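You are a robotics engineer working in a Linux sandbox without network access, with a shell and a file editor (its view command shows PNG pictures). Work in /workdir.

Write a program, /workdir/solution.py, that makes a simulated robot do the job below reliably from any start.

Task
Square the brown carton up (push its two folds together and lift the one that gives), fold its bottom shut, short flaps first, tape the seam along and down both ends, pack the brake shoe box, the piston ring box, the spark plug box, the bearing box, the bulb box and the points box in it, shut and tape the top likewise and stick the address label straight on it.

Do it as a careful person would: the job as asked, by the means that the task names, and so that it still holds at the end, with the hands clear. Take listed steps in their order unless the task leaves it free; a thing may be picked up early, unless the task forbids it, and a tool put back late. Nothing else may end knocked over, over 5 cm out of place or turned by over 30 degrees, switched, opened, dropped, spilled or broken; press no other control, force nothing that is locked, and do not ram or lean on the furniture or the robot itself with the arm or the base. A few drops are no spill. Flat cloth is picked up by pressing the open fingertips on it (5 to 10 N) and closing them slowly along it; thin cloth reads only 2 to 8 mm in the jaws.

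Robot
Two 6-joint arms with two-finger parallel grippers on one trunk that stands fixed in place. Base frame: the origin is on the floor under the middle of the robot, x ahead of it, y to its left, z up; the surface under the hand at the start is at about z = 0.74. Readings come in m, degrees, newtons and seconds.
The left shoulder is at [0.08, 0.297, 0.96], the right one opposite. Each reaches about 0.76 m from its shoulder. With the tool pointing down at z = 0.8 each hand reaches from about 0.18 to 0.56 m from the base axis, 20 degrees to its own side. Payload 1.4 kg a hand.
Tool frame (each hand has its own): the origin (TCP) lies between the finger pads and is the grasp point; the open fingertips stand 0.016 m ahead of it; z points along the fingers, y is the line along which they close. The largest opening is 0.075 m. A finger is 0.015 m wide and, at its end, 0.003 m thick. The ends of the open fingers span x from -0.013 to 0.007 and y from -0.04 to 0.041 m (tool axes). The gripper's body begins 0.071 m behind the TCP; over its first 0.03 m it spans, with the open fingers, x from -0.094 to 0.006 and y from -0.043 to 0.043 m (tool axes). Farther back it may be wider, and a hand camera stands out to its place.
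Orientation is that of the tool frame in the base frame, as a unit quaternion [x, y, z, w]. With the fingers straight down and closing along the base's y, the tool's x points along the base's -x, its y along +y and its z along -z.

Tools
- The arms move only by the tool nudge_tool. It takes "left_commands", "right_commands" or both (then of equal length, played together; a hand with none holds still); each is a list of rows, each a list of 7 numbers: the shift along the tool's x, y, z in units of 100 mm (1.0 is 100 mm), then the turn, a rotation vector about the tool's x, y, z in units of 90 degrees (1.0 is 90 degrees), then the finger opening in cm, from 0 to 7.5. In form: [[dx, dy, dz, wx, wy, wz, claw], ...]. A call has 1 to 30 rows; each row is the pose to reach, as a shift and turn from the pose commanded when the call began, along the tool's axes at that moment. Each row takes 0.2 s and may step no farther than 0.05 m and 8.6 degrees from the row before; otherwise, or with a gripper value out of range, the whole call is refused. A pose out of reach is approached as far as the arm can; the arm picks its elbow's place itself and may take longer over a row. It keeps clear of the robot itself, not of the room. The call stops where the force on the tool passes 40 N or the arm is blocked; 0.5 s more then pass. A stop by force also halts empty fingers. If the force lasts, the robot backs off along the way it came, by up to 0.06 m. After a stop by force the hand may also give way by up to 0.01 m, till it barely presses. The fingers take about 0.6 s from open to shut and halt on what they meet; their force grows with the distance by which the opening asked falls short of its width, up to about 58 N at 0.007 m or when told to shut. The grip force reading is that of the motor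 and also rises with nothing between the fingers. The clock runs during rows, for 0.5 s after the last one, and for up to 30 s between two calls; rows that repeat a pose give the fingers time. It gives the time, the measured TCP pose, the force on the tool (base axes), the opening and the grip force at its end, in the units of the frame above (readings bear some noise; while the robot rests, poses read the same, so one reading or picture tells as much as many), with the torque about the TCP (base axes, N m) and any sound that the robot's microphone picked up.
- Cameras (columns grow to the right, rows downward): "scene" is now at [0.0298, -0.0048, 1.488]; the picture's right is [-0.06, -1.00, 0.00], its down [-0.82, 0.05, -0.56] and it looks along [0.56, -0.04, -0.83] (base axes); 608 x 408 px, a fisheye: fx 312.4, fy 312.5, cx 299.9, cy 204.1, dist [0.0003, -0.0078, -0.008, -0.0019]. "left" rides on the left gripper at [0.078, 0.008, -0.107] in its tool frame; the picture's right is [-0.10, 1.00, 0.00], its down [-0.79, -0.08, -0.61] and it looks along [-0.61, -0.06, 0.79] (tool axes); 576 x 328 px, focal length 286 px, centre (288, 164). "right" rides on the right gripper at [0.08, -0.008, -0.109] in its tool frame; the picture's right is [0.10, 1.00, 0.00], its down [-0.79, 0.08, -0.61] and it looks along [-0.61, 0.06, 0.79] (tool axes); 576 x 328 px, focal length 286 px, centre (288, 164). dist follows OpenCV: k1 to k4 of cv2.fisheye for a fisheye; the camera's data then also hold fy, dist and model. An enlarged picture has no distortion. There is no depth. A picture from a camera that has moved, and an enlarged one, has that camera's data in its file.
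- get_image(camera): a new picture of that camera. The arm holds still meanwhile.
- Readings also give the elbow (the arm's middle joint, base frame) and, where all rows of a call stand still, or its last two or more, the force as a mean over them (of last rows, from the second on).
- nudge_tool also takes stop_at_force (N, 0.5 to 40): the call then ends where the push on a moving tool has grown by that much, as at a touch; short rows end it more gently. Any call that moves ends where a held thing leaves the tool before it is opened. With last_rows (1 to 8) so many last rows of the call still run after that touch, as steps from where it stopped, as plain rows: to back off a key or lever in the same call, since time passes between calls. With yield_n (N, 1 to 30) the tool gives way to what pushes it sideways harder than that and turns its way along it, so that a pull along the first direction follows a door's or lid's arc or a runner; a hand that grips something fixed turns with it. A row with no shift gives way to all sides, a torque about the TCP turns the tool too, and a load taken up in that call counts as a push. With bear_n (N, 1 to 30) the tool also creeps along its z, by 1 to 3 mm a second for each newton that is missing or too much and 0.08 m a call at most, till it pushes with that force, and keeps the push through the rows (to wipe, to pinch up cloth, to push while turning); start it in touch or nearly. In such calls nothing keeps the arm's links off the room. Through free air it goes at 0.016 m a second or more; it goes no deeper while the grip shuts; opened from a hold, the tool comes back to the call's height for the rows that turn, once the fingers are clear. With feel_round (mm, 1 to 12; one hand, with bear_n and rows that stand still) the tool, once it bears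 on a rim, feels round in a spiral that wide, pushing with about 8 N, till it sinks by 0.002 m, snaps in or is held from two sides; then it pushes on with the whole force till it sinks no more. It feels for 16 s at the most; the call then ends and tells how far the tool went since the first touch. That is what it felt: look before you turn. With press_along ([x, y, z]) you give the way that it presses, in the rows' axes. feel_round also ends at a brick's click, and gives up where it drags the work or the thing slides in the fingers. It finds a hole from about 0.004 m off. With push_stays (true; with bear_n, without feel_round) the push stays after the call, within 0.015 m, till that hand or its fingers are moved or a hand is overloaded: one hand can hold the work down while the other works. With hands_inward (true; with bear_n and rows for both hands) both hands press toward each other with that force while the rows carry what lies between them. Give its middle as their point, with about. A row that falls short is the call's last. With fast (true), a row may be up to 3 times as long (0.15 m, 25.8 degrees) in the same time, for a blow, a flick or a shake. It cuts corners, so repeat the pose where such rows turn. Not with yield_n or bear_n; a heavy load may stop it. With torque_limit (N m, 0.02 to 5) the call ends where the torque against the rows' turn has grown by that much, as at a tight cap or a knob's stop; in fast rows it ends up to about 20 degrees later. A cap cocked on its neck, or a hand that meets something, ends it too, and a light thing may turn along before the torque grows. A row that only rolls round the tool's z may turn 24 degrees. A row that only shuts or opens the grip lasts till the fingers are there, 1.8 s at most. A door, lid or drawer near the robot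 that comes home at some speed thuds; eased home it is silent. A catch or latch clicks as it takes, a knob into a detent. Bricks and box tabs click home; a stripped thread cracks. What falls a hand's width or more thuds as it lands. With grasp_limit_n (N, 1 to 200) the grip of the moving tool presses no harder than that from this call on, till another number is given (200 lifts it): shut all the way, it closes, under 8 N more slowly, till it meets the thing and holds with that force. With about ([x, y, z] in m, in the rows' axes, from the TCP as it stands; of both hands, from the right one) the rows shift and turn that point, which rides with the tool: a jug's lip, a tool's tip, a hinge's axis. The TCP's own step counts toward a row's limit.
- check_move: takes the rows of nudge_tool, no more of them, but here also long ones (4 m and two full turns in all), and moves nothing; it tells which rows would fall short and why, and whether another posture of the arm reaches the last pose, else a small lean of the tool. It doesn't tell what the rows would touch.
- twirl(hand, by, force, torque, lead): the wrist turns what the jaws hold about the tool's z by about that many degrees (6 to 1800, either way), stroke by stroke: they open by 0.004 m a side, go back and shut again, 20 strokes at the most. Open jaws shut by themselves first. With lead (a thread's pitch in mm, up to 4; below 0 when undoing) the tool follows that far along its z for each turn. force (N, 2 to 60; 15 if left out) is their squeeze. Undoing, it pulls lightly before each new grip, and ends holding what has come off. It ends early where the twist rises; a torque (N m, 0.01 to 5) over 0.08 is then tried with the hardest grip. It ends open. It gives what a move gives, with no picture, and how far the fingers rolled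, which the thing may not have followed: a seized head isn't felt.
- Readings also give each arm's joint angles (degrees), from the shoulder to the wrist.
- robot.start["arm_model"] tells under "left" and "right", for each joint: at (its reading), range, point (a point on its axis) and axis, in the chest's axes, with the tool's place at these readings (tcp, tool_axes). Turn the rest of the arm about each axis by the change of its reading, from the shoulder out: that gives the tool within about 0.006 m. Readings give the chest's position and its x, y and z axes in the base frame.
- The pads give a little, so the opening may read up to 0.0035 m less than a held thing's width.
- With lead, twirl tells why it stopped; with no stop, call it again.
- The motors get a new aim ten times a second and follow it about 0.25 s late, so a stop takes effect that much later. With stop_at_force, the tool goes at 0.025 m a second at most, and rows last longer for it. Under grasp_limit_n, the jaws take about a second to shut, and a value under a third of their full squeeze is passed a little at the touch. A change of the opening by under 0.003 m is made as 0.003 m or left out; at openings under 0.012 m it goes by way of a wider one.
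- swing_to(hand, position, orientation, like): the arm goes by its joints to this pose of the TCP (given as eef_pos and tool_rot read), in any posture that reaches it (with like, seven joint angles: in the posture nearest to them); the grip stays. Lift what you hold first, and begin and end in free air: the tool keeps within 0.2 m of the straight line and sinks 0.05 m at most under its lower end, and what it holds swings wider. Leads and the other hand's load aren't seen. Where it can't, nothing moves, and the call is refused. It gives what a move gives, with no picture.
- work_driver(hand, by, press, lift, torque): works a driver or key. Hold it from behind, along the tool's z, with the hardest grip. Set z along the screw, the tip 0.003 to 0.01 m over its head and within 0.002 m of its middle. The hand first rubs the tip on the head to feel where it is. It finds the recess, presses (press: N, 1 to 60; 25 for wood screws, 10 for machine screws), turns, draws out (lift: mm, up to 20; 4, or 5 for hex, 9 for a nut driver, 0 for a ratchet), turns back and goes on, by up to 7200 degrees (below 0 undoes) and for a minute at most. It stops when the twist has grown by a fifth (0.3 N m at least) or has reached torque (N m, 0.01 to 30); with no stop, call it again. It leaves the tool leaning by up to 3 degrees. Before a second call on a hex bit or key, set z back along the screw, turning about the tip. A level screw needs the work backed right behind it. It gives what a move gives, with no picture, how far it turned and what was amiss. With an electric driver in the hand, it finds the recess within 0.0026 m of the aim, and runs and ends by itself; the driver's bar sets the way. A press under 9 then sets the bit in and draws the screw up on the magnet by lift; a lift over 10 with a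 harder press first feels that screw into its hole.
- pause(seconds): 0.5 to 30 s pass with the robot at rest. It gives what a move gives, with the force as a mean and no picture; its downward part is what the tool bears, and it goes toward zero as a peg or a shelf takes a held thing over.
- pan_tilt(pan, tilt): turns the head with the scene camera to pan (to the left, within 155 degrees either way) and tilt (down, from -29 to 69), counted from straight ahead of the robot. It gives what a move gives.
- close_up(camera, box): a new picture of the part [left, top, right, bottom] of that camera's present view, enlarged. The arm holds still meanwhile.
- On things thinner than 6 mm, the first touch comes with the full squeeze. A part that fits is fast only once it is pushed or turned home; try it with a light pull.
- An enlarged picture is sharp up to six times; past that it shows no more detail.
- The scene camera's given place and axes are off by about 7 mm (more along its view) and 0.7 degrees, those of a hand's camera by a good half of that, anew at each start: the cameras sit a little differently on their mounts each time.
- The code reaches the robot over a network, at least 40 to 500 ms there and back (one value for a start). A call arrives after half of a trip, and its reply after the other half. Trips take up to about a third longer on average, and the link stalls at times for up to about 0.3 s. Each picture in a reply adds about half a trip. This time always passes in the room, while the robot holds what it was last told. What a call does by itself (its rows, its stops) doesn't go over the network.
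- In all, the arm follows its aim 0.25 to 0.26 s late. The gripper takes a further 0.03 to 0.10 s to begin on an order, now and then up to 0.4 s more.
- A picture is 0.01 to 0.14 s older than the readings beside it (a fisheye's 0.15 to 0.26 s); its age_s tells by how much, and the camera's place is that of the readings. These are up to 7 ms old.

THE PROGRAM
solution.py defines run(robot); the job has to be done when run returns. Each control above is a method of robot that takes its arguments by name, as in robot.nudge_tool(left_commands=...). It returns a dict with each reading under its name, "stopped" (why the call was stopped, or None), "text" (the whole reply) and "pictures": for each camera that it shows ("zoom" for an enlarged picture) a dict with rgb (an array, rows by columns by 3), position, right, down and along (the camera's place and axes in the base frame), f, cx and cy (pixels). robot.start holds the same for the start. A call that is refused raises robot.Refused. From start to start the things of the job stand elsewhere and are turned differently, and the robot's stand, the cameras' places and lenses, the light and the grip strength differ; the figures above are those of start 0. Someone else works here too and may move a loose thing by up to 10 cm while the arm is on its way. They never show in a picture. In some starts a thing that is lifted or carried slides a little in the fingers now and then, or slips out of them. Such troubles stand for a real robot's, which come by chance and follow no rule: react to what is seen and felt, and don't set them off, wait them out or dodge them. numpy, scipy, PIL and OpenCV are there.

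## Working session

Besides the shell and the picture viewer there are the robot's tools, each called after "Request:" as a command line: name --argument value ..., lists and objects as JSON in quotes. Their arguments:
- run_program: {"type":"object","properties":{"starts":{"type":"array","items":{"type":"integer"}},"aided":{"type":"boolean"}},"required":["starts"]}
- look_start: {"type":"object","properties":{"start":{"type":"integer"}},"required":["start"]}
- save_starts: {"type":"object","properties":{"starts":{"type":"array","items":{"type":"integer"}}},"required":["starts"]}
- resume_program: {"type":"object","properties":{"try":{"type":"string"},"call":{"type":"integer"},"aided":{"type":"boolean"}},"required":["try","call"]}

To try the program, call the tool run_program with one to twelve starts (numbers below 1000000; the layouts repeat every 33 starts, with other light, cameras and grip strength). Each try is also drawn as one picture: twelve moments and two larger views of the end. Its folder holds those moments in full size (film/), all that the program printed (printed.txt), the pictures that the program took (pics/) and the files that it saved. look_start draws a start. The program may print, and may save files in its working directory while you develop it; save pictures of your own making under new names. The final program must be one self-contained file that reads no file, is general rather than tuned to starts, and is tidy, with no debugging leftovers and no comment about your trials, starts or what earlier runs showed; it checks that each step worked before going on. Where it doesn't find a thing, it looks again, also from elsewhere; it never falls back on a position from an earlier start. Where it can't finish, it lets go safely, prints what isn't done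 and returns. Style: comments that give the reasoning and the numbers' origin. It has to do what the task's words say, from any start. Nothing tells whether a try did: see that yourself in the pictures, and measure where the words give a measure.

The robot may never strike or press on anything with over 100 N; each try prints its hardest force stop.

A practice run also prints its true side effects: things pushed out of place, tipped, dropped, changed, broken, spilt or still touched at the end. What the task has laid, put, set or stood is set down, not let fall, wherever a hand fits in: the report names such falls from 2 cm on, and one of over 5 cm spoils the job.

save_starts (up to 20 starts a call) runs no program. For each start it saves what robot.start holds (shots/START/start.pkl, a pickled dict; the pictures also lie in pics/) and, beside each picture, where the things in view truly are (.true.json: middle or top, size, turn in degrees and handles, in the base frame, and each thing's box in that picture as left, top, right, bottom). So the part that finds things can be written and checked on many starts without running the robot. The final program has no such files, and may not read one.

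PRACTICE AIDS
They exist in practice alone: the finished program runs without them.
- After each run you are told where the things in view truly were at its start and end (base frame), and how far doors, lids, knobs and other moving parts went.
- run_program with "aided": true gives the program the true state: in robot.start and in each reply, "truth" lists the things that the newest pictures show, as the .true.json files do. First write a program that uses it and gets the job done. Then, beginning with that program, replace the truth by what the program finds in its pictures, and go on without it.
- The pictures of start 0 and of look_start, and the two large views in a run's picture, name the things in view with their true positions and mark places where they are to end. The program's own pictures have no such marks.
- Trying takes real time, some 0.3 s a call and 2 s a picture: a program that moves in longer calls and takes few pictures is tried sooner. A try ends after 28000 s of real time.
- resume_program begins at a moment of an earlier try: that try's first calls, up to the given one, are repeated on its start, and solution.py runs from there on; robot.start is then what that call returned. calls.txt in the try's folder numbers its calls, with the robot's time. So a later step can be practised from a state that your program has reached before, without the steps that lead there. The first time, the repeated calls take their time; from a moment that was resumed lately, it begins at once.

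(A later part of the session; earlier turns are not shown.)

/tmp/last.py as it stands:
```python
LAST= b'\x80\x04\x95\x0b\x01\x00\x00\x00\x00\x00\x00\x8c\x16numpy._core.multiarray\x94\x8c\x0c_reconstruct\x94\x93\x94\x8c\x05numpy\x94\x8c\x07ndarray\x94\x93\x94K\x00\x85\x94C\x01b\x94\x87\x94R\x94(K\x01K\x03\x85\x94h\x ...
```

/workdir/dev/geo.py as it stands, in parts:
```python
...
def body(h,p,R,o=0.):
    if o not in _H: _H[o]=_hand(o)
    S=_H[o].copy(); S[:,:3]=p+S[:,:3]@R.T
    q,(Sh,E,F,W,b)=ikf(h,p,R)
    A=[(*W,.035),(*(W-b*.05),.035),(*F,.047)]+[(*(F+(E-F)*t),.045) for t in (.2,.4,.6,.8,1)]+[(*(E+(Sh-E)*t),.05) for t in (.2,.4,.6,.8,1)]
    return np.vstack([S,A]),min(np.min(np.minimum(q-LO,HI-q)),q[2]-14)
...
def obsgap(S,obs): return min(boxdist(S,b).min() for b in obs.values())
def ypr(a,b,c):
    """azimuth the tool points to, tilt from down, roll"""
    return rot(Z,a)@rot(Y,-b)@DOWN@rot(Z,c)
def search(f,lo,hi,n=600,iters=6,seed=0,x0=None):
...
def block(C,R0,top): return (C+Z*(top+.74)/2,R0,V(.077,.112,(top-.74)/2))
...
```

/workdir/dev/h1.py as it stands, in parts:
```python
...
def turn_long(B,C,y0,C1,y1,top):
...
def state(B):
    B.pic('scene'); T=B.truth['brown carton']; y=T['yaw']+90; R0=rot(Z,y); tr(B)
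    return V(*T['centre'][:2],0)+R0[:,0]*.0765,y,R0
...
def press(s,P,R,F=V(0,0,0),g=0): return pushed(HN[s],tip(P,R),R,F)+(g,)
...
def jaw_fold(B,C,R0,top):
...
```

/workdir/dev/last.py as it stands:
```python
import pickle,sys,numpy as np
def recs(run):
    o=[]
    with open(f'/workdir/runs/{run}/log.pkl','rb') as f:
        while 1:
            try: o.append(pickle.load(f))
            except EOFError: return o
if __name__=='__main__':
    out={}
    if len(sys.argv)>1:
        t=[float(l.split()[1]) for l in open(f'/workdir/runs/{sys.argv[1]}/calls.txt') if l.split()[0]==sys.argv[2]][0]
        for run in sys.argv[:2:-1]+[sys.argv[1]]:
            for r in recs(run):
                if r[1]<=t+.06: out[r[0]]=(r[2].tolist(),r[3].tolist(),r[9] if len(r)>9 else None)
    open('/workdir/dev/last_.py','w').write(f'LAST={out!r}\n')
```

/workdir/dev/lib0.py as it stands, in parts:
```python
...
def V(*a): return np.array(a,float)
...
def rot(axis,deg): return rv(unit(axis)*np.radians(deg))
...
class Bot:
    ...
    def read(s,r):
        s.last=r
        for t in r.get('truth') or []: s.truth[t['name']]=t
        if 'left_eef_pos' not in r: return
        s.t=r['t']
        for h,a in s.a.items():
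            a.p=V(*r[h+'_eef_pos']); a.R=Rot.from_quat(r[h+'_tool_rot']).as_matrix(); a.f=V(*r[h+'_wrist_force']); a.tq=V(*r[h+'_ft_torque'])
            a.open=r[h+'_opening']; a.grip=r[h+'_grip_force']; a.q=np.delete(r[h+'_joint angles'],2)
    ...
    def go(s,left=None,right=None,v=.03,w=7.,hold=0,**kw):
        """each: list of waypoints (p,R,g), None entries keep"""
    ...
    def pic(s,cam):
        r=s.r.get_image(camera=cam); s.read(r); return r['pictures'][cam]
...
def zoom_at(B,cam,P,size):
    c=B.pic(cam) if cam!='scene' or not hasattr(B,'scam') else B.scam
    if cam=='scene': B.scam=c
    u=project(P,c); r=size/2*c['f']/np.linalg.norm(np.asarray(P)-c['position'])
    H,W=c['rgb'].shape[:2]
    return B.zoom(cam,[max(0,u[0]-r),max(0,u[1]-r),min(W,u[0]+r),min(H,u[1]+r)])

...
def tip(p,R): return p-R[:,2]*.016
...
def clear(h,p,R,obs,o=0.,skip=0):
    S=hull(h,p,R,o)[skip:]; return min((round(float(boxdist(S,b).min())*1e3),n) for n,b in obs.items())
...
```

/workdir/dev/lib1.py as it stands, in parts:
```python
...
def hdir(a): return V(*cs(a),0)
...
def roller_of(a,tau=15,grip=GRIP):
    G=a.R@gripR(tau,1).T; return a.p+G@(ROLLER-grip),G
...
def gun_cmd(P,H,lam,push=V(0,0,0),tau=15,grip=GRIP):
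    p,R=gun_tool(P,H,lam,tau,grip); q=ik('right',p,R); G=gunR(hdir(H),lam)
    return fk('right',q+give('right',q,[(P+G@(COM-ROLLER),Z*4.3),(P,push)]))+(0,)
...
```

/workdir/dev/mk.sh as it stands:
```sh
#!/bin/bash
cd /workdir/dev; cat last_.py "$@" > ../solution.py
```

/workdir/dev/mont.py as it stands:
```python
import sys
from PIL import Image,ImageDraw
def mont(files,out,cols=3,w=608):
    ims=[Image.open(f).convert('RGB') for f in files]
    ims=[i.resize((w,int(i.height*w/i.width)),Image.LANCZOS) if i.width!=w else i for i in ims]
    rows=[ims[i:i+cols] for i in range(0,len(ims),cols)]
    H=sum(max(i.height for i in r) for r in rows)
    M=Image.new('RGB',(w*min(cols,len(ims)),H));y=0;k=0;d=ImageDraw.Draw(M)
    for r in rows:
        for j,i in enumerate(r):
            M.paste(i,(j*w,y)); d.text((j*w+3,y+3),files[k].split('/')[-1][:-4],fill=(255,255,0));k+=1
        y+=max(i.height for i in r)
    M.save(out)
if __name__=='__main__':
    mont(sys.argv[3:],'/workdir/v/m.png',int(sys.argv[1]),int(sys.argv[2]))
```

View /workdir/v/m.png

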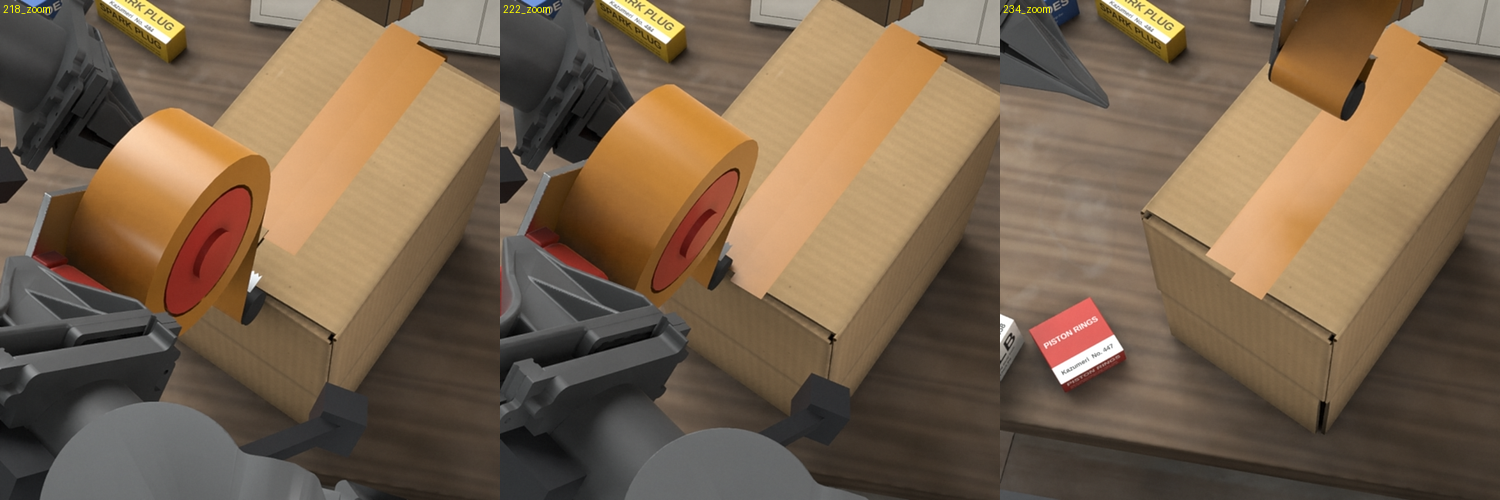

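```bash
cd /workdir/dev; cat > h2.py <<'EOF'
def run(robot):
    B=Bot(robot); top=.917; C,y,R0=state(B); H=y+90; A=hdir(H); B.scam=B.pic('scene'); b=.024; trim=V(0,0,0); out=[]
    B.notes=lambda r:[]
    def to(a,h,lam,Fa=0,Fz=0,v=.006,**k):
        t=V(a,h,b)+trim
        r=B.go(right=gun_cmd(C+A*t[0]+Z*(top+t[1])+R0[:,0]*t[2],H,lam,A*Fa-Z*Fz),v=v,w=3,**k); P,G=roller_of(B.Rt)
        m=V((P-C)@A,P[2]-top,(P-C)@R0[:,0]); trim[:]+=.5*(V(a,h,b)-m)*V(Fa==0,Fz==0,1)
        out.append('%d,%d,%d'%tuple(np.round(m*1e3))+''.join(' '+w.upper()*r['text'].count(w) for w in ('rip\n','snap') if w in r['text'] and 0)+''.join(' '+l[7:].upper() for l in r['text'].split('\n') if l.startswith('heard')))
        return m
    def z(a=.1): zoom_at(B,'scene',C+A*a+Z*(top),.3)
    for a in np.arange(0,.096,.006): m=to(a,.014,5+a*450,0,5.5)
    ht=m[1]; print(' | '.join(out)); out.clear()
    to(.094,ht+.002,48); to(.122,ht+.002,48); to(.122,ht-.026,48); to(.118,ht-.026,48)
    for F in (1.5,3,4.5,5.5): m=to(.112,ht-.026,48,-F)
    print(' | '.join(out)); out.clear()
    for h in np.arange(.03,.085,.004): to(.112,ht-h,48,-5.5)
    print(' | '.join(out)); out.clear()
    to(.116,-.06,48,0,0)
    for d in (.02,.04,.06,.08,.1,.12): to(.112+d,-.06+d*.3,48-d*300)
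    print(' | '.join(out)); out.clear()
    B.go(left=[press(1,C+A*.07+R0[:,0]*.06+Z*(top+.01),ypr(-85,49,-118)),press(1,C+A*.07+R0[:,0]*.12+Z*(top+.05),ypr(-85,49,-118))]); to(.19,.08,10,v=.02); to(0,.08,0,v=.02); z()
EOF
./mk.sh lib0.py lib1.py geo.py h1.py h2.py
```

```text
(no output)
```

Request:
resume_program --try "033_start6" --call 157 --aided true

```text
start 6: the program ran to its end; ended at 377 s after 51 calls; force stops 0; side effects: pk gun is still touched; picture: runs/036_start6/film.png
truly, at the start (base frame, m): brown carton middle [0.428, 0.005, 0.742], turned -90.0 degrees; brake shoe box middle [0.633, 0.356, 0.758], turned 139.0 degrees; brown carton inside top [0.383, 0.005, 0.818], turned -90.0 degrees; piston ring box middle [0.319, 0.185, 0.749], turned -45.0 degrees; spark plug box middle [0.647, 0.238, 0.753], turned -120.0 degrees; bearing box middle [0.596, -0.023, 0.751], turned -162.0 degrees; bulb box middle [0.289, 0.289, 0.759], turned -14.0 degrees; points box middle [0.382, 0.402, 0.752], turned -140.0 degrees; address label middle [0.543, -0.475, 0.815], turned -90.0 degrees; brown carton back bottom flap middle [0.339, -0.145, 0.751], turned to 0.0 degrees (shut 90.0, open 0.0); brown carton front bottom flap middle [0.339, 0.005, 0.742], turned to 0.0 degrees (shut 90.0, open 0.0); brown carton left bottom flap middle [0.343, 0.04, 0.748], turned to 0.0 degrees (shut 90.0, open 0.0); brown carton left wall middle [0.428, 0.04, 0.748], turned to 2.0 degrees (shut 90.0, open 0.0); brown carton back wall middle [0.428, -0.145, 0.751], turned to 178.0 degrees (shut 90.0, open 0.0); brown carton left top flap middle [0.513, 0.04, 0.748], turned to 0.0 degrees (shut 90.0, open 0.0); brown carton front top flap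 middle [0.517, 0.005, 0.742], turned to 0.0 degrees (shut 90.0, open 0.0)
truly, at the end (base frame, m): brown carton middle [0.39, -0.035, 0.866], turned -21.0 degrees; brake shoe box middle [0.633, 0.356, 0.758], turned 139.0 degrees; brown carton inside top [0.417, 0.037, 0.911], turned -21.0 degrees; piston ring box middle [0.318, 0.215, 0.749], turned -48.0 degrees; spark plug box middle [0.647, 0.238, 0.753], turned -120.0 degrees; bulb box middle [0.289, 0.289, 0.759], turned -14.0 degrees; points box middle [0.382, 0.402, 0.752], turned -140.0 degrees; address label middle [0.543, -0.475, 0.815], turned -90.0 degrees; red tape gun middle [0.451, 0.029, 1.137], turned 131.0 degrees; brown carton back bottom flap middle [0.437, 0.071, 0.917], turned to 90.3 degrees (shut 90.0, open 0.0); brown carton left bottom flap middle [0.351, 0.06, 0.912], turned to 92.3 degrees (shut 90.0, open 0.0); brown carton back wall middle [0.45, 0.107, 0.866], turned to 92.6 degrees (shut 90.0, open 0.0); brown carton left wall middle [0.315, 0.075, 0.866], turned to 87.4 degrees (shut 90.0, open 0.0); brown carton front bottom flap middle [0.404, 0.001, 0.917], turned to 90.2 degrees (shut 90.0, open 0.0); brown carton right bottom flap middle [0.49, 0.011, 0.913], turned to 90.0 degrees (shut 90.0, open 0.0); brown carton back top flap middle [0.45, 0.106, 0.778], turned to 0.8 degrees (shut 90.0, open 0.0)
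truly, parts that move: brown carton back bottom flap turns from 90 (shut) to 0 (open) degrees: 0 at the start, 0 to 90.3 on the way, 90.3 at the end; brown carton front bottom flap turns from 90 (shut) to 0 (open) degrees: 0 at the start, 0 to 90.3 on the way, 90.2 at the end; brown carton left bottom flap turns from 90 (shut) to 0 (open) degrees: 0 at the start, 0 to 92.4 on the way, 92.3 at the end; brown carton left wall turns from 90 (shut) to 0 (open) degrees: 2 at the start, 2 to 87.5 on the way, 87.4 at the end; brown carton back wall turns from 90 (shut) to 0 (open) degrees: 178 at the start, 92.5 to 178 on the way, 92.6 at the end; brown carton left top flap turns from 90 (shut) to 0 (open) degrees: 0 at the start, 0 to 1.2 on the way, 1.2 at the end; brown carton front top flap turns from 90 (shut) to 0 (open) degrees: 0 at the start, 0 to 0 on the way, 0 at the end; brown carton right bottom flap turns from 90 (shut) to 0 (open) degrees: 90.4 at the start, 90 to 90.4 on the way, 90 at the end
 312.5 C[0.378, -0.034, 0.866] y-24.0 t90 lbf=92.4 bbf=90.3 bw=92.6 lw=87.4 fbf=90.3 rbf=90.4 ltf=1.2
-2,13,20 | 5,13,20 | 13,14,22 RIP | 19,13,23 | 24,13,23 | 30,13,24 | 36,13,25 RIP | 42,14,24 | 48,14,23 RIP | 54,14,23 | 60,14,23 | 68,14,22 RIP | 74,15,22 | 78,15,22 | 84,15,24 | 89,16,24 RIP
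95,23,28 | 121,20,25 | 123,-1,29 | 120,-8,26 | 112,-11,24 | 110,-12,24 | 105,-11,22 | 104,-11,21
104,-11,22 RIP | 103,-13,23 | 103,-19,24 RIP | 103,-25,24 | 103,-29,24 | 103,-34,25 RIP | 103,-39,24 | 103,-43,24 | 103,-48,24 | 103,-50,24 | 102,-54,24 | 102,-59,24 | 103,-62,24 | 102,-66,24
114,-68,26 | 132,-65,24 | 154,-55,27 | 172,-45,24 | 192,-37,24 SNAP | 213,-31,24 | 232,-25,25
```

```bash
cd /workdir; R=$(ls -d runs/* | tail -1); python3 dev/mont.py 1 608 $(ls $R/pics/*zoom.png | tail -1)
```

```text
(no output)
```

View /workdir/v/m.png

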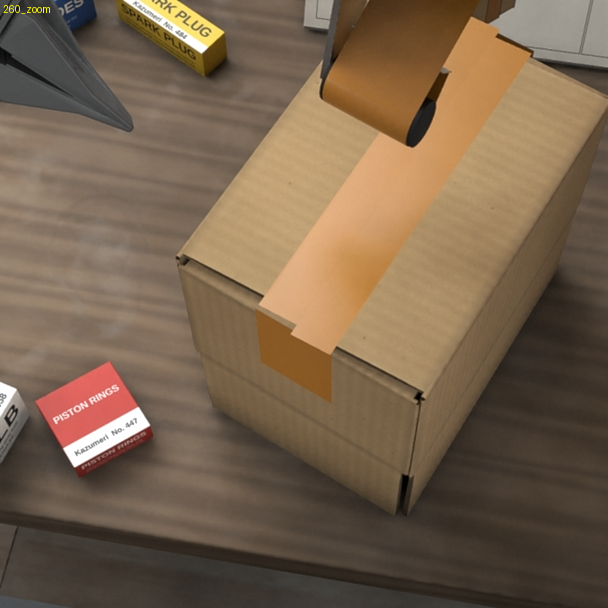

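```bash
cd /workdir/dev; python3 last.py 022_start6 67; cat e5.py e6.py; cat > h2.py <<'EOF'
def run(robot):
    B=Bot(robot); top=.917; C,y,R0=state(B)
    turn_long(B,C,y,V(.405,.03,0),66,top); C,y,R0=state(B)
    jaw_fold(B,C,R0,top); C,y,R0=state(B)
EOF
./mk.sh lib0.py lib1.py geo.py h1.py h2.py
```

```text
def squeeze_pose(s,b,ro,g=45): return rot(Y,-b)@rot(X,-s*g)@DOWN@rot(Z,s*ro)
def run(robot):
    B=Bot(robot); c,R0,ax,ay=cf(B); tr(B)
    H=(('left',1),('right',-1)); ro=-40
    P0=c+Z*.077-ax*.025
    def both(P,b,w): return {h:(tip(P+ay*s*w,R0@squeeze_pose(s,b,ro)),R0@squeeze_pose(s,b,ro),0) for h,s in H}
    B.go(left=(B.L.cp+ay*.02+Z*.03,),right=(B.Rt.cp+Z*.02,))
    B.go(**both(P0+Z*.02,65,.15)); B.go(**both(P0,65,.13))
    B.go(**both(P0,65,.098),v=.01)
    for t in (10,30,50,70,85):
        P=P0+ax*(.0*t/90)+Z*(.135*np.sin(np.radians(min(90,t*1.8))))
        B.go(**both(P,65-t,.098)|{},v=.015,w=5); tr(B,t)
    B.st()
    P[2]=.885
    B.go(**both(P,-15,.098),v=.005,w=5); B.st(t); tr(B)
    B.go(**both(P,-15,.14),v=.01); tr(B)
    B.pic('scene'); tr(B)
    for t in B.last['truth']:
        if 'carton' in t['name']: print(t['name'][13:],t.get('centre'),t.get('pivot'),t.get('axis'))
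H=(('left',1),('right',-1))
def sf_pose(C,R0,top,s,a,r=.055,ro=0):
    g=np.interp(a,[0,60,100,140],[60,40,20,14])
    R=R0@rot(Y,-5)@rot(X,-s*g)@DOWN@rot(Z,s*ro)
    d=R0[:,1]*s; u=Z*cs(a)[0]-d*cs(a)[1]; n=Z*cs(a)[1]+d*cs(a)[0]
    return tip(C+d*.111-R0[:,0]*.028+Z*(top-.004)+u*r+n*.004,R),R,0
def run(robot):
    B=Bot(robot); C,R0,ax,ay,top=cf2(B); tr(B)
    def arc(A,**k): B.go(**{h:[sf_pose(C,R0,top,s,a) for a in A] for h,s in H},**k)
    arc([-30]); B.pic('scene')
    for amax,hold in ((100,0),(100,25),(125,0),(150,0),(160,25)):
        arc(np.linspace(-10,amax,10),v=.02,hold=hold); tr(B,amax); B.st()
        if amax==160: B.pic('scene')
        arc(np.linspace(amax,-10,10),v=.02); tr(B,'back')
    B.read(robot.pause(seconds=10)); tr(B,'10s')
    B.pic('scene')
```

Request:
resume_program --try "022_start6" --call 67 --aided true

```text
start 6: the program ran to its end; ended at 181 s after 18 calls; force stops 0; side effects: pk carton back bottom is still touched; picture: runs/037_start6/film.png
truly, at the start (base frame, m): brown carton middle [0.428, 0.005, 0.742], turned -90.0 degrees; brake shoe box middle [0.633, 0.356, 0.758], turned 139.0 degrees; brown carton inside top [0.383, 0.005, 0.818], turned -90.0 degrees; piston ring box middle [0.319, 0.185, 0.749], turned -45.0 degrees; spark plug box middle [0.647, 0.238, 0.753], turned -120.0 degrees; bearing box middle [0.596, -0.023, 0.751], turned -162.0 degrees; bulb box middle [0.289, 0.289, 0.759], turned -14.0 degrees; points box middle [0.382, 0.402, 0.752], turned -140.0 degrees; address label middle [0.543, -0.475, 0.815], turned -90.0 degrees; brown carton back bottom flap middle [0.339, -0.145, 0.751], turned to 0.0 degrees (shut 90.0, open 0.0); brown carton front bottom flap middle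 [0.339, 0.005, 0.742], turned to 0.0 degrees (shut 90.0, open 0.0); brown carton left bottom flap middle [0.343, 0.04, 0.748], turned to 0.0 degrees (shut 90.0, open 0.0); brown carton left wall middle [0.428, 0.04, 0.748], turned to 2.0 degrees (shut 90.0, open 0.0); brown carton back wall middle [0.428, -0.145, 0.751], turned to 178.0 degrees (shut 90.0, open 0.0); brown carton left top flap middle [0.513, 0.04, 0.748], turned to 0.0 degrees (shut 90.0, open 0.0); brown carton front top flap middle [0.517, 0.005, 0.742], turned to 0.0 degrees (shut 90.0, open 0.0)
truly, at the end (base frame, m): brown carton middle [0.404, 0.019, 0.867], turned -21.0 degrees; brake shoe box middle [0.633, 0.356, 0.758], turned 139.0 degrees; brown carton inside top [0.432, 0.091, 0.911], turned -21.0 degrees; piston ring box middle [0.318, 0.215, 0.749], turned -48.0 degrees; spark plug box middle [0.647, 0.238, 0.753], turned -120.0 degrees; bearing box middle [0.596, -0.023, 0.751], turned -162.0 degrees; bulb box middle [0.289, 0.289, 0.759], turned -14.0 degrees; points box middle [0.382, 0.402, 0.752], turned -140.0 degrees; address label middle [0.543, -0.475, 0.815], turned -90.0 degrees; brown carton back bottom flap middle [0.462, 0.16, 0.955], turned to 2.7 degrees (shut 90.0, open 0.0); brown carton back wall middle [0.462, 0.161, 0.866], turned to 91.5 degrees (shut 90.0, open 0.0); brown carton left bottom flap middle [0.364, 0.115, 0.916], turned to 86.3 degrees (shut 90.0, open 0.0); brown carton right bottom flap middle [0.503, 0.065, 0.92], turned to 79.9 degrees (shut 90.0, open 0.0); brown carton front bottom flap middle [0.41, 0.033, 0.952], turned to 23.7 degrees (shut 90.0, open 0.0); brown carton left wall middle [0.329, 0.13, 0.866], turned to 88.5 degrees (shut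 90.0, open 0.0); brown carton right wall middle [0.538, 0.051, 0.866], turned to 88.5 degrees (shut 90.0, open 0.0)
truly, parts that move: brown carton back bottom flap turns from 90 (shut) to 0 (open) degrees: 0 at the start, -0.1 to 14.8 on the way, 2.7 at the end; brown carton front bottom flap turns from 90 (shut) to 0 (open) degrees: 0 at the start, 0 to 47.5 on the way, 23.7 at the end; brown carton left bottom flap turns from 90 (shut) to 0 (open) degrees: 0 at the start, 0 to 88.2 on the way, 86.3 at the end; brown carton left wall turns from 90 (shut) to 0 (open) degrees: 2 at the start, 2 to 89.6 on the way, 88.5 at the end; brown carton back wall turns from 90 (shut) to 0 (open) degrees: 178 at the start, 90.4 to 178 on the way, 91.5 at the end; brown carton left top flap turns from 90 (shut) to 0 (open) degrees: 0 at the start, 0 to 1.2 on the way, 1.2 at the end; brown carton front top flap turns from 90 (shut) to 0 (open) degrees: 0 at the start, 0 to 0.2 on the way, 0.2 at the end; brown carton right bottom flap turns from 90 (shut) to 0 (open) degrees: 79.4 at the start, 79.3 to 85.4 on the way, 79.9 at the end
 147.3 C[0.339, -0.002, 0.866] y-64.0 t90 rbf=79.4 lbf=83.6 lw=87.4 rw=87.4 bbf=-0.1 fbf=0.5 ltf=1.2
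 161.4 C[0.371, -0.038, 0.866] y-24.0 t90 fbf=0.5 bbf=-0.1 bw=92.6 lbf=83.5 rbf=79.3 lw=87.4 rw=87.4
turned 177.9 C[0.377, -0.007, 0.866] y-33.0 t91 fbf=47.5 bbf=14.8 rbf=85.4 bw=91.8 lbf=88.2 rw=88.2 lw=88.2
 181.1 C[0.404, 0.019, 0.867] y-21.0 t90 bbf=2.7 bw=91.5 lbf=86.3 rbf=79.9 fbf=23.7 lw=88.5 rw=88.5
```

```bash
cd /workdir/dev; cat > t3.py <<'EOF'
for f in ('lib0','lib1','geo'): exec(open(f'/workdir/dev/{f}.py').read())
WS=[V(x,y,0) for x in (.35,.47) for y in (0,.07)]
def best(h,cases,tag,x0=None,lo=(-180,10,-180),hi=(180,80,180)):
    """cases: list of (tip point, {obstacles})"""
    def f(x,det=False):
        R=ypr(*x); o=[]
        for P,obs in cases:
            S,m=body(h,tip(P,R),R)
            if m<-5 and not det: return m/15-5
            d=obsgap(S[6:],obs); d2=obsgap(S[24:],obs)
            o.append((m/15,d/.003,d2/.015,(S[:,2]-S[:,3]-.74).min()/.02))
        o=np.min(o,0)
        if det: return o
        return min(o)+.05*sum(np.minimum(o,2))-(0 if x0 is None else .002*np.abs(np.array(x)-x0).sum())
    P,F=search(f,lo,hi,500,7,x0=x0); print(tag,h,np.round(P[0]),f(P[0],True).round(1)); return P[0]
if __name__=='__main__':
  for h,s in (('left',1),('right',-1)):
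    x0=None
    for y in (15,40,66):
        R0=rot(Z,y); x0=best(h,[(C+R0@V(.05,.114,0)*s+Z*.88,{0:block(C,R0,.917)}) for C in WS],f'cw {y}',x0)
    x0=None
    for y in (0,15):
      R0=rot(Z,y)
      for z in (.80,.93):
        x0=best(h,[(C+R0@V(b,.114*s,0)+Z*z,{0:(C+Z*z,R0,V(.2,.112,.2))}) for C in WS for b in (-.04,.04)],f'pinch {y} {z}',x0)
EOF
python3 t3.py
```

```text
cw 15 left [-65.  57. -69.] [2.3 3.1 2.3 6.8]
cw 40 left [ -77.   57. -122.] [2.  2.1 2.  5.6]
cw 66 left [ -61.   39. -130.] [1.2 1.2 1.2 6.8]
pinch 0 0.8 left [-86.  55. -87.] [2.2 3.1 2.2 2.9]
pinch 0 0.93 left [-78.  56. -81.] [2.2 2.9 2.2 8.5]
pinch 15 0.8 left [ -88.   54. -114.] [2.1 2.9 2.1 2.3]
pinch 15 0.93 left [-78.  54. -96.] [2.2 3.1 2.2 8.5]
cw 15 right [ 93.  53. 151.] [2.4 2.4 2.3 5.4]
cw 40 right [ 91.  59. 123.] [1.9 1.9 2.  5.4]
cw 66 right [94. 71. 14.] [1.1 1.1 1.1 4.4]
pinch 0 0.8 right [85. 55. 82.] [2.3 3.2 2.3 2.8]
pinch 0 0.93 right [82. 56. 77.] [2.3 3.2 2.3 8.5]
pinch 15 0.8 right [90. 56. 82.] [2.1 2.7 2.1 2.8]
pinch 15 0.93 right [ 83.  55. 135.] [2.3 2.3 2.3 7.9]
```

```bash
cd /workdir/dev; wc -l *.py; cat lib0.py
```

```text
    7 crop.py
   11 e1.py
   28 e2.py
   22 e3.py
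   18 e4.py
   19 e5.py
   16 e6.py
   13 g1.py
   14 g2.py
   16 g3.py
   12 g4.py
   14 g5.py
   20 g6.py
   63 geo.py
    6 gun0.py
  109 h1.py
    4 h2.py
   54 kin.py
   15 last.py
    1 last_.py
  197 lib0.py
   47 lib1.py
   15 mont.py
   19 t1.py
   18 t2.py
   25 t3.py
   19 vis.py
  802 total
import numpy as np, cv2, pickle
from scipy.spatial.transform import Rotation as Rot
np.set_printoptions(precision=4,suppress=True,linewidth=160)
LO=np.array([-148,-88,2,-88,2,-118.]);HI=np.array([173,118,175,88,178,118.])
X,Y,Z=np.eye(3)
def V(*a): return np.array(a,float)
def unit(v): v=np.asarray(v,float); return v/np.linalg.norm(v)
def rv(v): return Rot.from_rotvec(v).as_matrix()
def rot(axis,deg): return rv(unit(axis)*np.radians(deg))
def logR(R): return Rot.from_matrix(R).as_rotvec()
def frame(z,y=None,x=None):
    z=unit(z)
    if y is not None:
        x=unit(np.cross(y,z))
    else:
        x=unit(np.asarray(x,float)-z*np.dot(x,z))
    return np.column_stack([x,np.cross(z,x),z])
DOWN=np.diag([-1.,1,-1])
def model(hand):
    s=1 if hand=='left' else -1
    P=np.array([[.06,.3*s,0],[.08,.3*s,0],[.08,.3*s,.264],[.02,.3*s,.509],[.02,.3*s,.583],[.02,.3*s,.583]])+[0,0,.96]
    A=np.array([[0,0,-s],[0,1,0],[0,1,0],[0,1,0],[-s,0,0],[0,1,0.]])
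    tcp=np.array([.064,.1337*s,.583+.96]); R=np.array([[1,0,0],[0,0,-s],[0,s,0.]])
    return P,A,tcp,R
def rod(a,t):
    K=np.array([[0,-a[2],a[1]],[a[2],0,-a[0]],[-a[1],a[0],0]]); return np.eye(3)+np.sin(t)*K+(1-np.cos(t))*K@K
def fk(hand,q,links=False):
    P,A,t,R=model(hand); q=np.radians(q)
    for j in range(5,-1,-1):
        r=rod(A[j],q[j]); t=P[j]+r@(t-P[j]); R=r@R
        P[j+1:]=P[j]+(P[j+1:]-P[j])@r.T
    return (t,R,P) if links else (t,R)
def ik(hand,p,R):
    s=1 if hand=='left' else -1
    W=np.asarray(p)+R@np.array([-.044,0,-.1663])
    d=W-np.array([.06,.3*s,.96]); a=np.arctan2(d[1],d[0]); q0=-s*a
    Rz=rod(Z,-a); d=Rz@d; Rl=Rz@R; z=Rl[:,2]
    q4=np.arccos(np.clip(-s*z[1],-1,1))
    pit=np.arctan2(z[0],z[2])
    e=np.array([np.sin(pit),np.cos(pit)])
    w=np.array([d[0]-.02,d[2]])-.074*e
    L1=.264;L2=np.hypot(.06,.245);off=np.arctan2(.06,.245)
    c=(w@w-L1*L1-L2*L2)/(2*L1*L2)
    if abs(c)>1: return None
    el=np.arccos(c)
    q1=np.arctan2(w[0],w[1])-np.arctan2(L2*np.sin(el),L1+L2*np.cos(el))
    q2=el+off; q3=pit-q1-q2; q3=(q3+np.pi)%(2*np.pi)-np.pi
    R0=rod(Y,pit)@rod(-s*X,q4)@np.array([[1,0,0],[0,0,-s],[0,s,0.]])
    D=R0.T@Rl; q5=-s*np.arctan2(D[1,0],D[0,0])
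    return np.degrees([q0,q1,q2,q3,q4,q5])
def margin(hand,p,R):
    q=ik(hand,p,R)
    if q is None: return -99
    return min(np.min(np.minimum(q-LO,HI-q)),q[2]-14)
class Arm:
    pass
class Bot:
    def __init__(s,robot):
        s.r=robot; s.a={h:Arm() for h in ('left','right')}; s.L=s.a['left']; s.Rt=s.a['right']
        s.truth={}
        s.read(robot.start)
        for h,a in s.a.items(): a.cp=a.p.copy(); a.cR=a.R.copy(); a.cg=a.open*100 if a.grip<3 else 0; a.name=h
        if robot.start['t']>0:
            for h,(p,R,g) in LAST.items(): a=s.a[h]; a.cp=V(*p); a.cR=np.array(R); a.cg=a.cg if g is None else g
    def read(s,r):
        s.last=r
        for t in r.get('truth') or []: s.truth[t['name']]=t
        if 'left_eef_pos' not in r: return
        s.t=r['t']
        for h,a in s.a.items():
            a.p=V(*r[h+'_eef_pos']); a.R=Rot.from_quat(r[h+'_tool_rot']).as_matrix(); a.f=V(*r[h+'_wrist_force']); a.tq=V(*r[h+'_ft_torque'])
            a.open=r[h+'_opening']; a.grip=r[h+'_grip_force']; a.q=np.delete(r[h+'_joint angles'],2)
    def notes(s,r):
        keys=('t:','left_','right_','chest','head pan','stops so far')
        return [l for l in r['text'].split('\n') if not l.startswith(keys) and 'joints allow' not in l]
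    def send(s,paths,**kw):
        n=len(next(iter(paths.values())))
        for k in range(0,n,30):
            args={}
            for h,P in paths.items():
                a=s.a[h]
                args[h+'_commands']=[[float(v) for v in (*(a.cR.T@(p-a.cp)*10),*(logR(a.cR.T@R)/(np.pi/2)),np.clip(g,0,7.5))] for p,R,g in P[k:k+30]]
            r=s.r.nudge_tool(**args,**kw); s.read(r)
            for h,P in paths.items():
                a=s.a[h]; a.cp,a.cR,a.cg=P[k:k+30][-1]
                if not r['stopped']:
                    with open('log.pkl','ab') as f: pickle.dump((h,s.t,a.cp,a.cR,a.p,a.R,a.q,a.f,a.tq,a.cg),f)
            nt=s.notes(r)
            if nt: print('  NOTE',s.t,nt)
            if r['stopped'] or 'bear_n' in kw or 'yield_n' in kw:
                for h in paths: a=s.a[h]; a.cp=a.p.copy(); a.cR=a.R.copy()
                if r['stopped']: return r
        return r
    def go(s,left=None,right=None,v=.03,w=7.,hold=0,**kw):
        """each: list of waypoints (p,R,g), None entries keep"""
        W={h:(x if isinstance(x,list) else [x]) for h,x in (('left',left),('right',right)) if x is not None}
        cur={h:(s.a[h].cp,s.a[h].cR,s.a[h].cg) for h in W}; paths={h:[] for h in W}
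        for i in range(len(next(iter(W.values())))):
            nxt={h:tuple(c if x is None else (np.asarray(x,float) if j<2 else x) for j,(c,x) in enumerate(zip(cur[h],(tuple(W[h][i])+(None,None))[:3]))) for h in W}
            n=max(max(int(np.ceil(max(np.linalg.norm(nxt[h][0]-cur[h][0])/v,np.degrees(np.linalg.norm(logR(cur[h][1].T@nxt[h][1])))/w)-1e-6)) for h in W),1)
            for h in W:
                d=logR(cur[h][1].T@nxt[h][1])
                for k in range(1,n+1): paths[h].append((cur[h][0]+(nxt[h][0]-cur[h][0])*k/n,cur[h][1]@rv(d*k/n),nxt[h][2]))
            cur=nxt
        for h in W:
            paths[h]+=[paths[h][-1]]*hold
            m=min(margin(h,p,R) for p,R,g in paths[h])
            if m<1: print('  MARGIN',h,m,paths[h][-1][0])
        return s.send(paths,**kw)
    def joint(s,h,p,R,g=None):
        a=s.a[h]; q0=ik(h,a.cp,a.cR); q1=ik(h,p,R); g=a.cg if g is None else g
        return s.go(**{h:[fk(h,q0+(q1-q0)*k/8)+(g,) for k in range(1,9)]},v=.04,w=8)
    def pic(s,cam):
        r=s.r.get_image(camera=cam); s.read(r); return r['pictures'][cam]
    def zoom(s,cam,box):
        r=s.r.close_up(camera=cam,box=[int(b) for b in box]); s.read(r); return r['pictures']['zoom']
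    def st(s,tag='',hs='lr'):
        for h,a in s.a.items():
            if h[0] in hs: print(f'{tag} t={s.t} {h[0]} p={a.p} err={np.round((a.p-a.cp)*1e3,1)} rerr={np.round(np.degrees(logR(a.R@a.cR.T)),1)} F={a.f} T={a.tq} op={a.open} gr={a.grip}')
CAMP={'left':V(.078,.008,-.107),'right':V(.08,-.008,-.109)}
CAMR={'left':frame([-.61,-.06,.79],x=[-.1,1,0]),'right':frame([-.61,.06,.79],x=[.1,1,0])}
def lookpose(h,eye,target,best=True):
    """tool pose that puts the camera at eye looking at target (upper half of the picture), best joint margin"""
    out=[]
    d=unit(np.asarray(target)-eye)
    for ro in range(0,360,10):
        Rc=frame(d,x=np.cross(d,V(.01,.02,1)))@rot(Z,ro)@rot(X,-12)
        R=Rc@CAMR[h].T; p=eye-R@CAMP[h]
        out.append((min(margin(h,p,R),25)-0.02*abs(np.degrees(np.linalg.norm(logR(R@DOWN.T)))),p,R))
    m,p,R=max(out,key=lambda o:o[0]); return p,R
def project(P,cam):
    d=np.asarray(P,float)-cam['position']; x=d@cam['right'];y=d@cam['down'];z=d@cam['along']
    if cam.get('model')=='fisheye':
        r=np.hypot(x,y); t=np.arctan2(r,z); k=cam['dist']; td=t*(1+k[0]*t**2+k[1]*t**4+k[2]*t**6+k[3]*t**8)
        return np.stack([cam['cx']+cam['f']*td*x/r,cam['cy']+cam['fy']*td*y/r],-1)
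    return np.stack([cam['cx']+cam['f']*x/z,cam['cy']+cam['f']*y/z],-1)
def ray(uv,cam):
    uv=np.asarray(uv,float); x=(uv[...,0]-cam['cx'])/cam['f']; y=(uv[...,1]-cam['cy'])/cam.get('fy',cam['f'])
    if cam.get('model')=='fisheye':
        td=np.hypot(x,y); t=td.copy(); k=cam['dist']
        for _ in range(6): t=td/(1+k[0]*t**2+k[1]*t**4+k[2]*t**6+k[3]*t**8)
        sc=np.tan(t)/np.maximum(td,1e-9); x=x*sc;y=y*sc
    return x[...,None]*cam['right']+y[...,None]*cam['down']+cam['along']
def onz(uv,cam,z):
    d=ray(uv,cam); return cam['position']+d*((z-cam['position'][2])/d[...,2])[...,None]
def zoom_at(B,cam,P,size):
    c=B.pic(cam) if cam!='scene' or not hasattr(B,'scam') else B.scam
    if cam=='scene': B.scam=c
    u=project(P,c); r=size/2*c['f']/np.linalg.norm(np.asarray(P)-c['position'])
    H,W=c['rgb'].shape[:2]
    return B.zoom(cam,[max(0,u[0]-r),max(0,u[1]-r),min(W,u[0]+r),min(H,u[1]+r)])

def tr(B,tag='',full=False):
    T={t['name']:t for t in B.last.get('truth') or []}
    o=[]
    for n,t in T.items():
        if n=='brown carton': o.append(f"C{t['centre']} y{t['yaw']} t{t['tilt']}")
        elif n.startswith('brown carton') and 'now' in t: o.append(''.join(w[0] for w in n.split()[2:])+('=%g'%t['now']))
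    print(tag,B.t,' '.join(o))
def tip(p,R): return p-R[:,2]*.016
def cf(B):
    T=B.truth['brown carton']; c=V(*T['centre']); R0=rot(Z,T['yaw']+90); c[2]=.74
    return c,R0,R0[:,0],R0[:,1]
def cs(a): return np.cos(np.radians(a)),np.sin(np.radians(a))
def hull(h,p,R,o=0.):
    S=[]
    for z,xb,t in ((.016,-.006,.003),(.004,-.015,.004),(-.008,-.025,.006),(-.02,-.035,.01),(-.033,-.048,.014),(-.045,-.07,.019),(-.056,-.094,.023)):
        for x in np.linspace(xb,.006,3):
            for sg in (1,-1): S+=[(x,sg*(o/2+t),z,0),(x,sg*o/2,z,0)]
    for x in (-.094,-.044,.006):
        for y in (-.043,0,.043): S+=[(x,y,-.066,0),(x,y,-.095,0)]
    S+=[(-.044,0,z,.03) for z in (-.11,-.135)]+[(.086,0,-.122,.018),(.05,0,-.124,.007),(.02,0,-.124,.007)]
    S=np.array(S); S[:,:3]=p+S[:,:3]@R.T
    q=ik(h,p,R)
    if q is not None:
        _,_,P=fk(h,q,True); W=P[4]; e=unit(W-P[3]); n=unit(np.cross(Z,P[1]-P[0])); b=np.cross(n,e)
        A=[(*W,.035),(*(W-b*.05),.035),(*P[3],.047)]
        A+=[(*(P[3]+(P[2]-P[3])*t),.042) for t in (.25,.5,.75,1)]
        S=np.vstack([S,A])
    return S
def boxdist(S,box):
    c,R,hs=box; d=np.abs((S[:,:3]-c)@R)-hs
    return np.linalg.norm(np.maximum(d,0),axis=1)+np.minimum(d.max(1),0)-S[:,3]
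def panels(C,R0,top,short=(0,0),long=(0,0),low=.74):
    """standing carton: C centre (xy), top = z of long flap hinges; short=(left,right), long=(near,far) fold angles"""
    C=V(C[0],C[1],0); o={}
    for nm,d,half,off,a,dz in (('left',Y,.074,.111,short[0],-.004),('right',-Y,.074,.111,short[1],-.004),('near',-X,.11,.076,long[0],0),('far',X,.11,.076,long[1],0)):
        d=R0@d; e=np.cross(Z,d); u=Z*cs(a)[0]-d*cs(a)[1]
        o[nm+' wall']=(C+d*off+Z*(top+low)/2,np.column_stack([d,e,Z]),V(.002,half,(top-low)/2+dz))
        o[nm]=(C+d*off+Z*(top+dz)+u*.0375,np.column_stack([np.cross(e,u),e,u]),V(.002,half,.0375))
    return o
def clear(h,p,R,obs,o=0.,skip=0):
    S=hull(h,p,R,o)[skip:]; return min((round(float(boxdist(S,b).min())*1e3),n) for n,b in obs.items())
def cf2(B):
    l=V(*B.truth['brown carton left wall']['centre']); r=V(*B.truth['brown carton right wall']['centre'])
    ay=unit((l-r)*[1,1,0]); ax=np.cross(ay,Z); C=(l+r)/2; top=C[2]+.051; C[2]=0
    return C,np.column_stack([ax,ay,Z]),ax,ay,top
```

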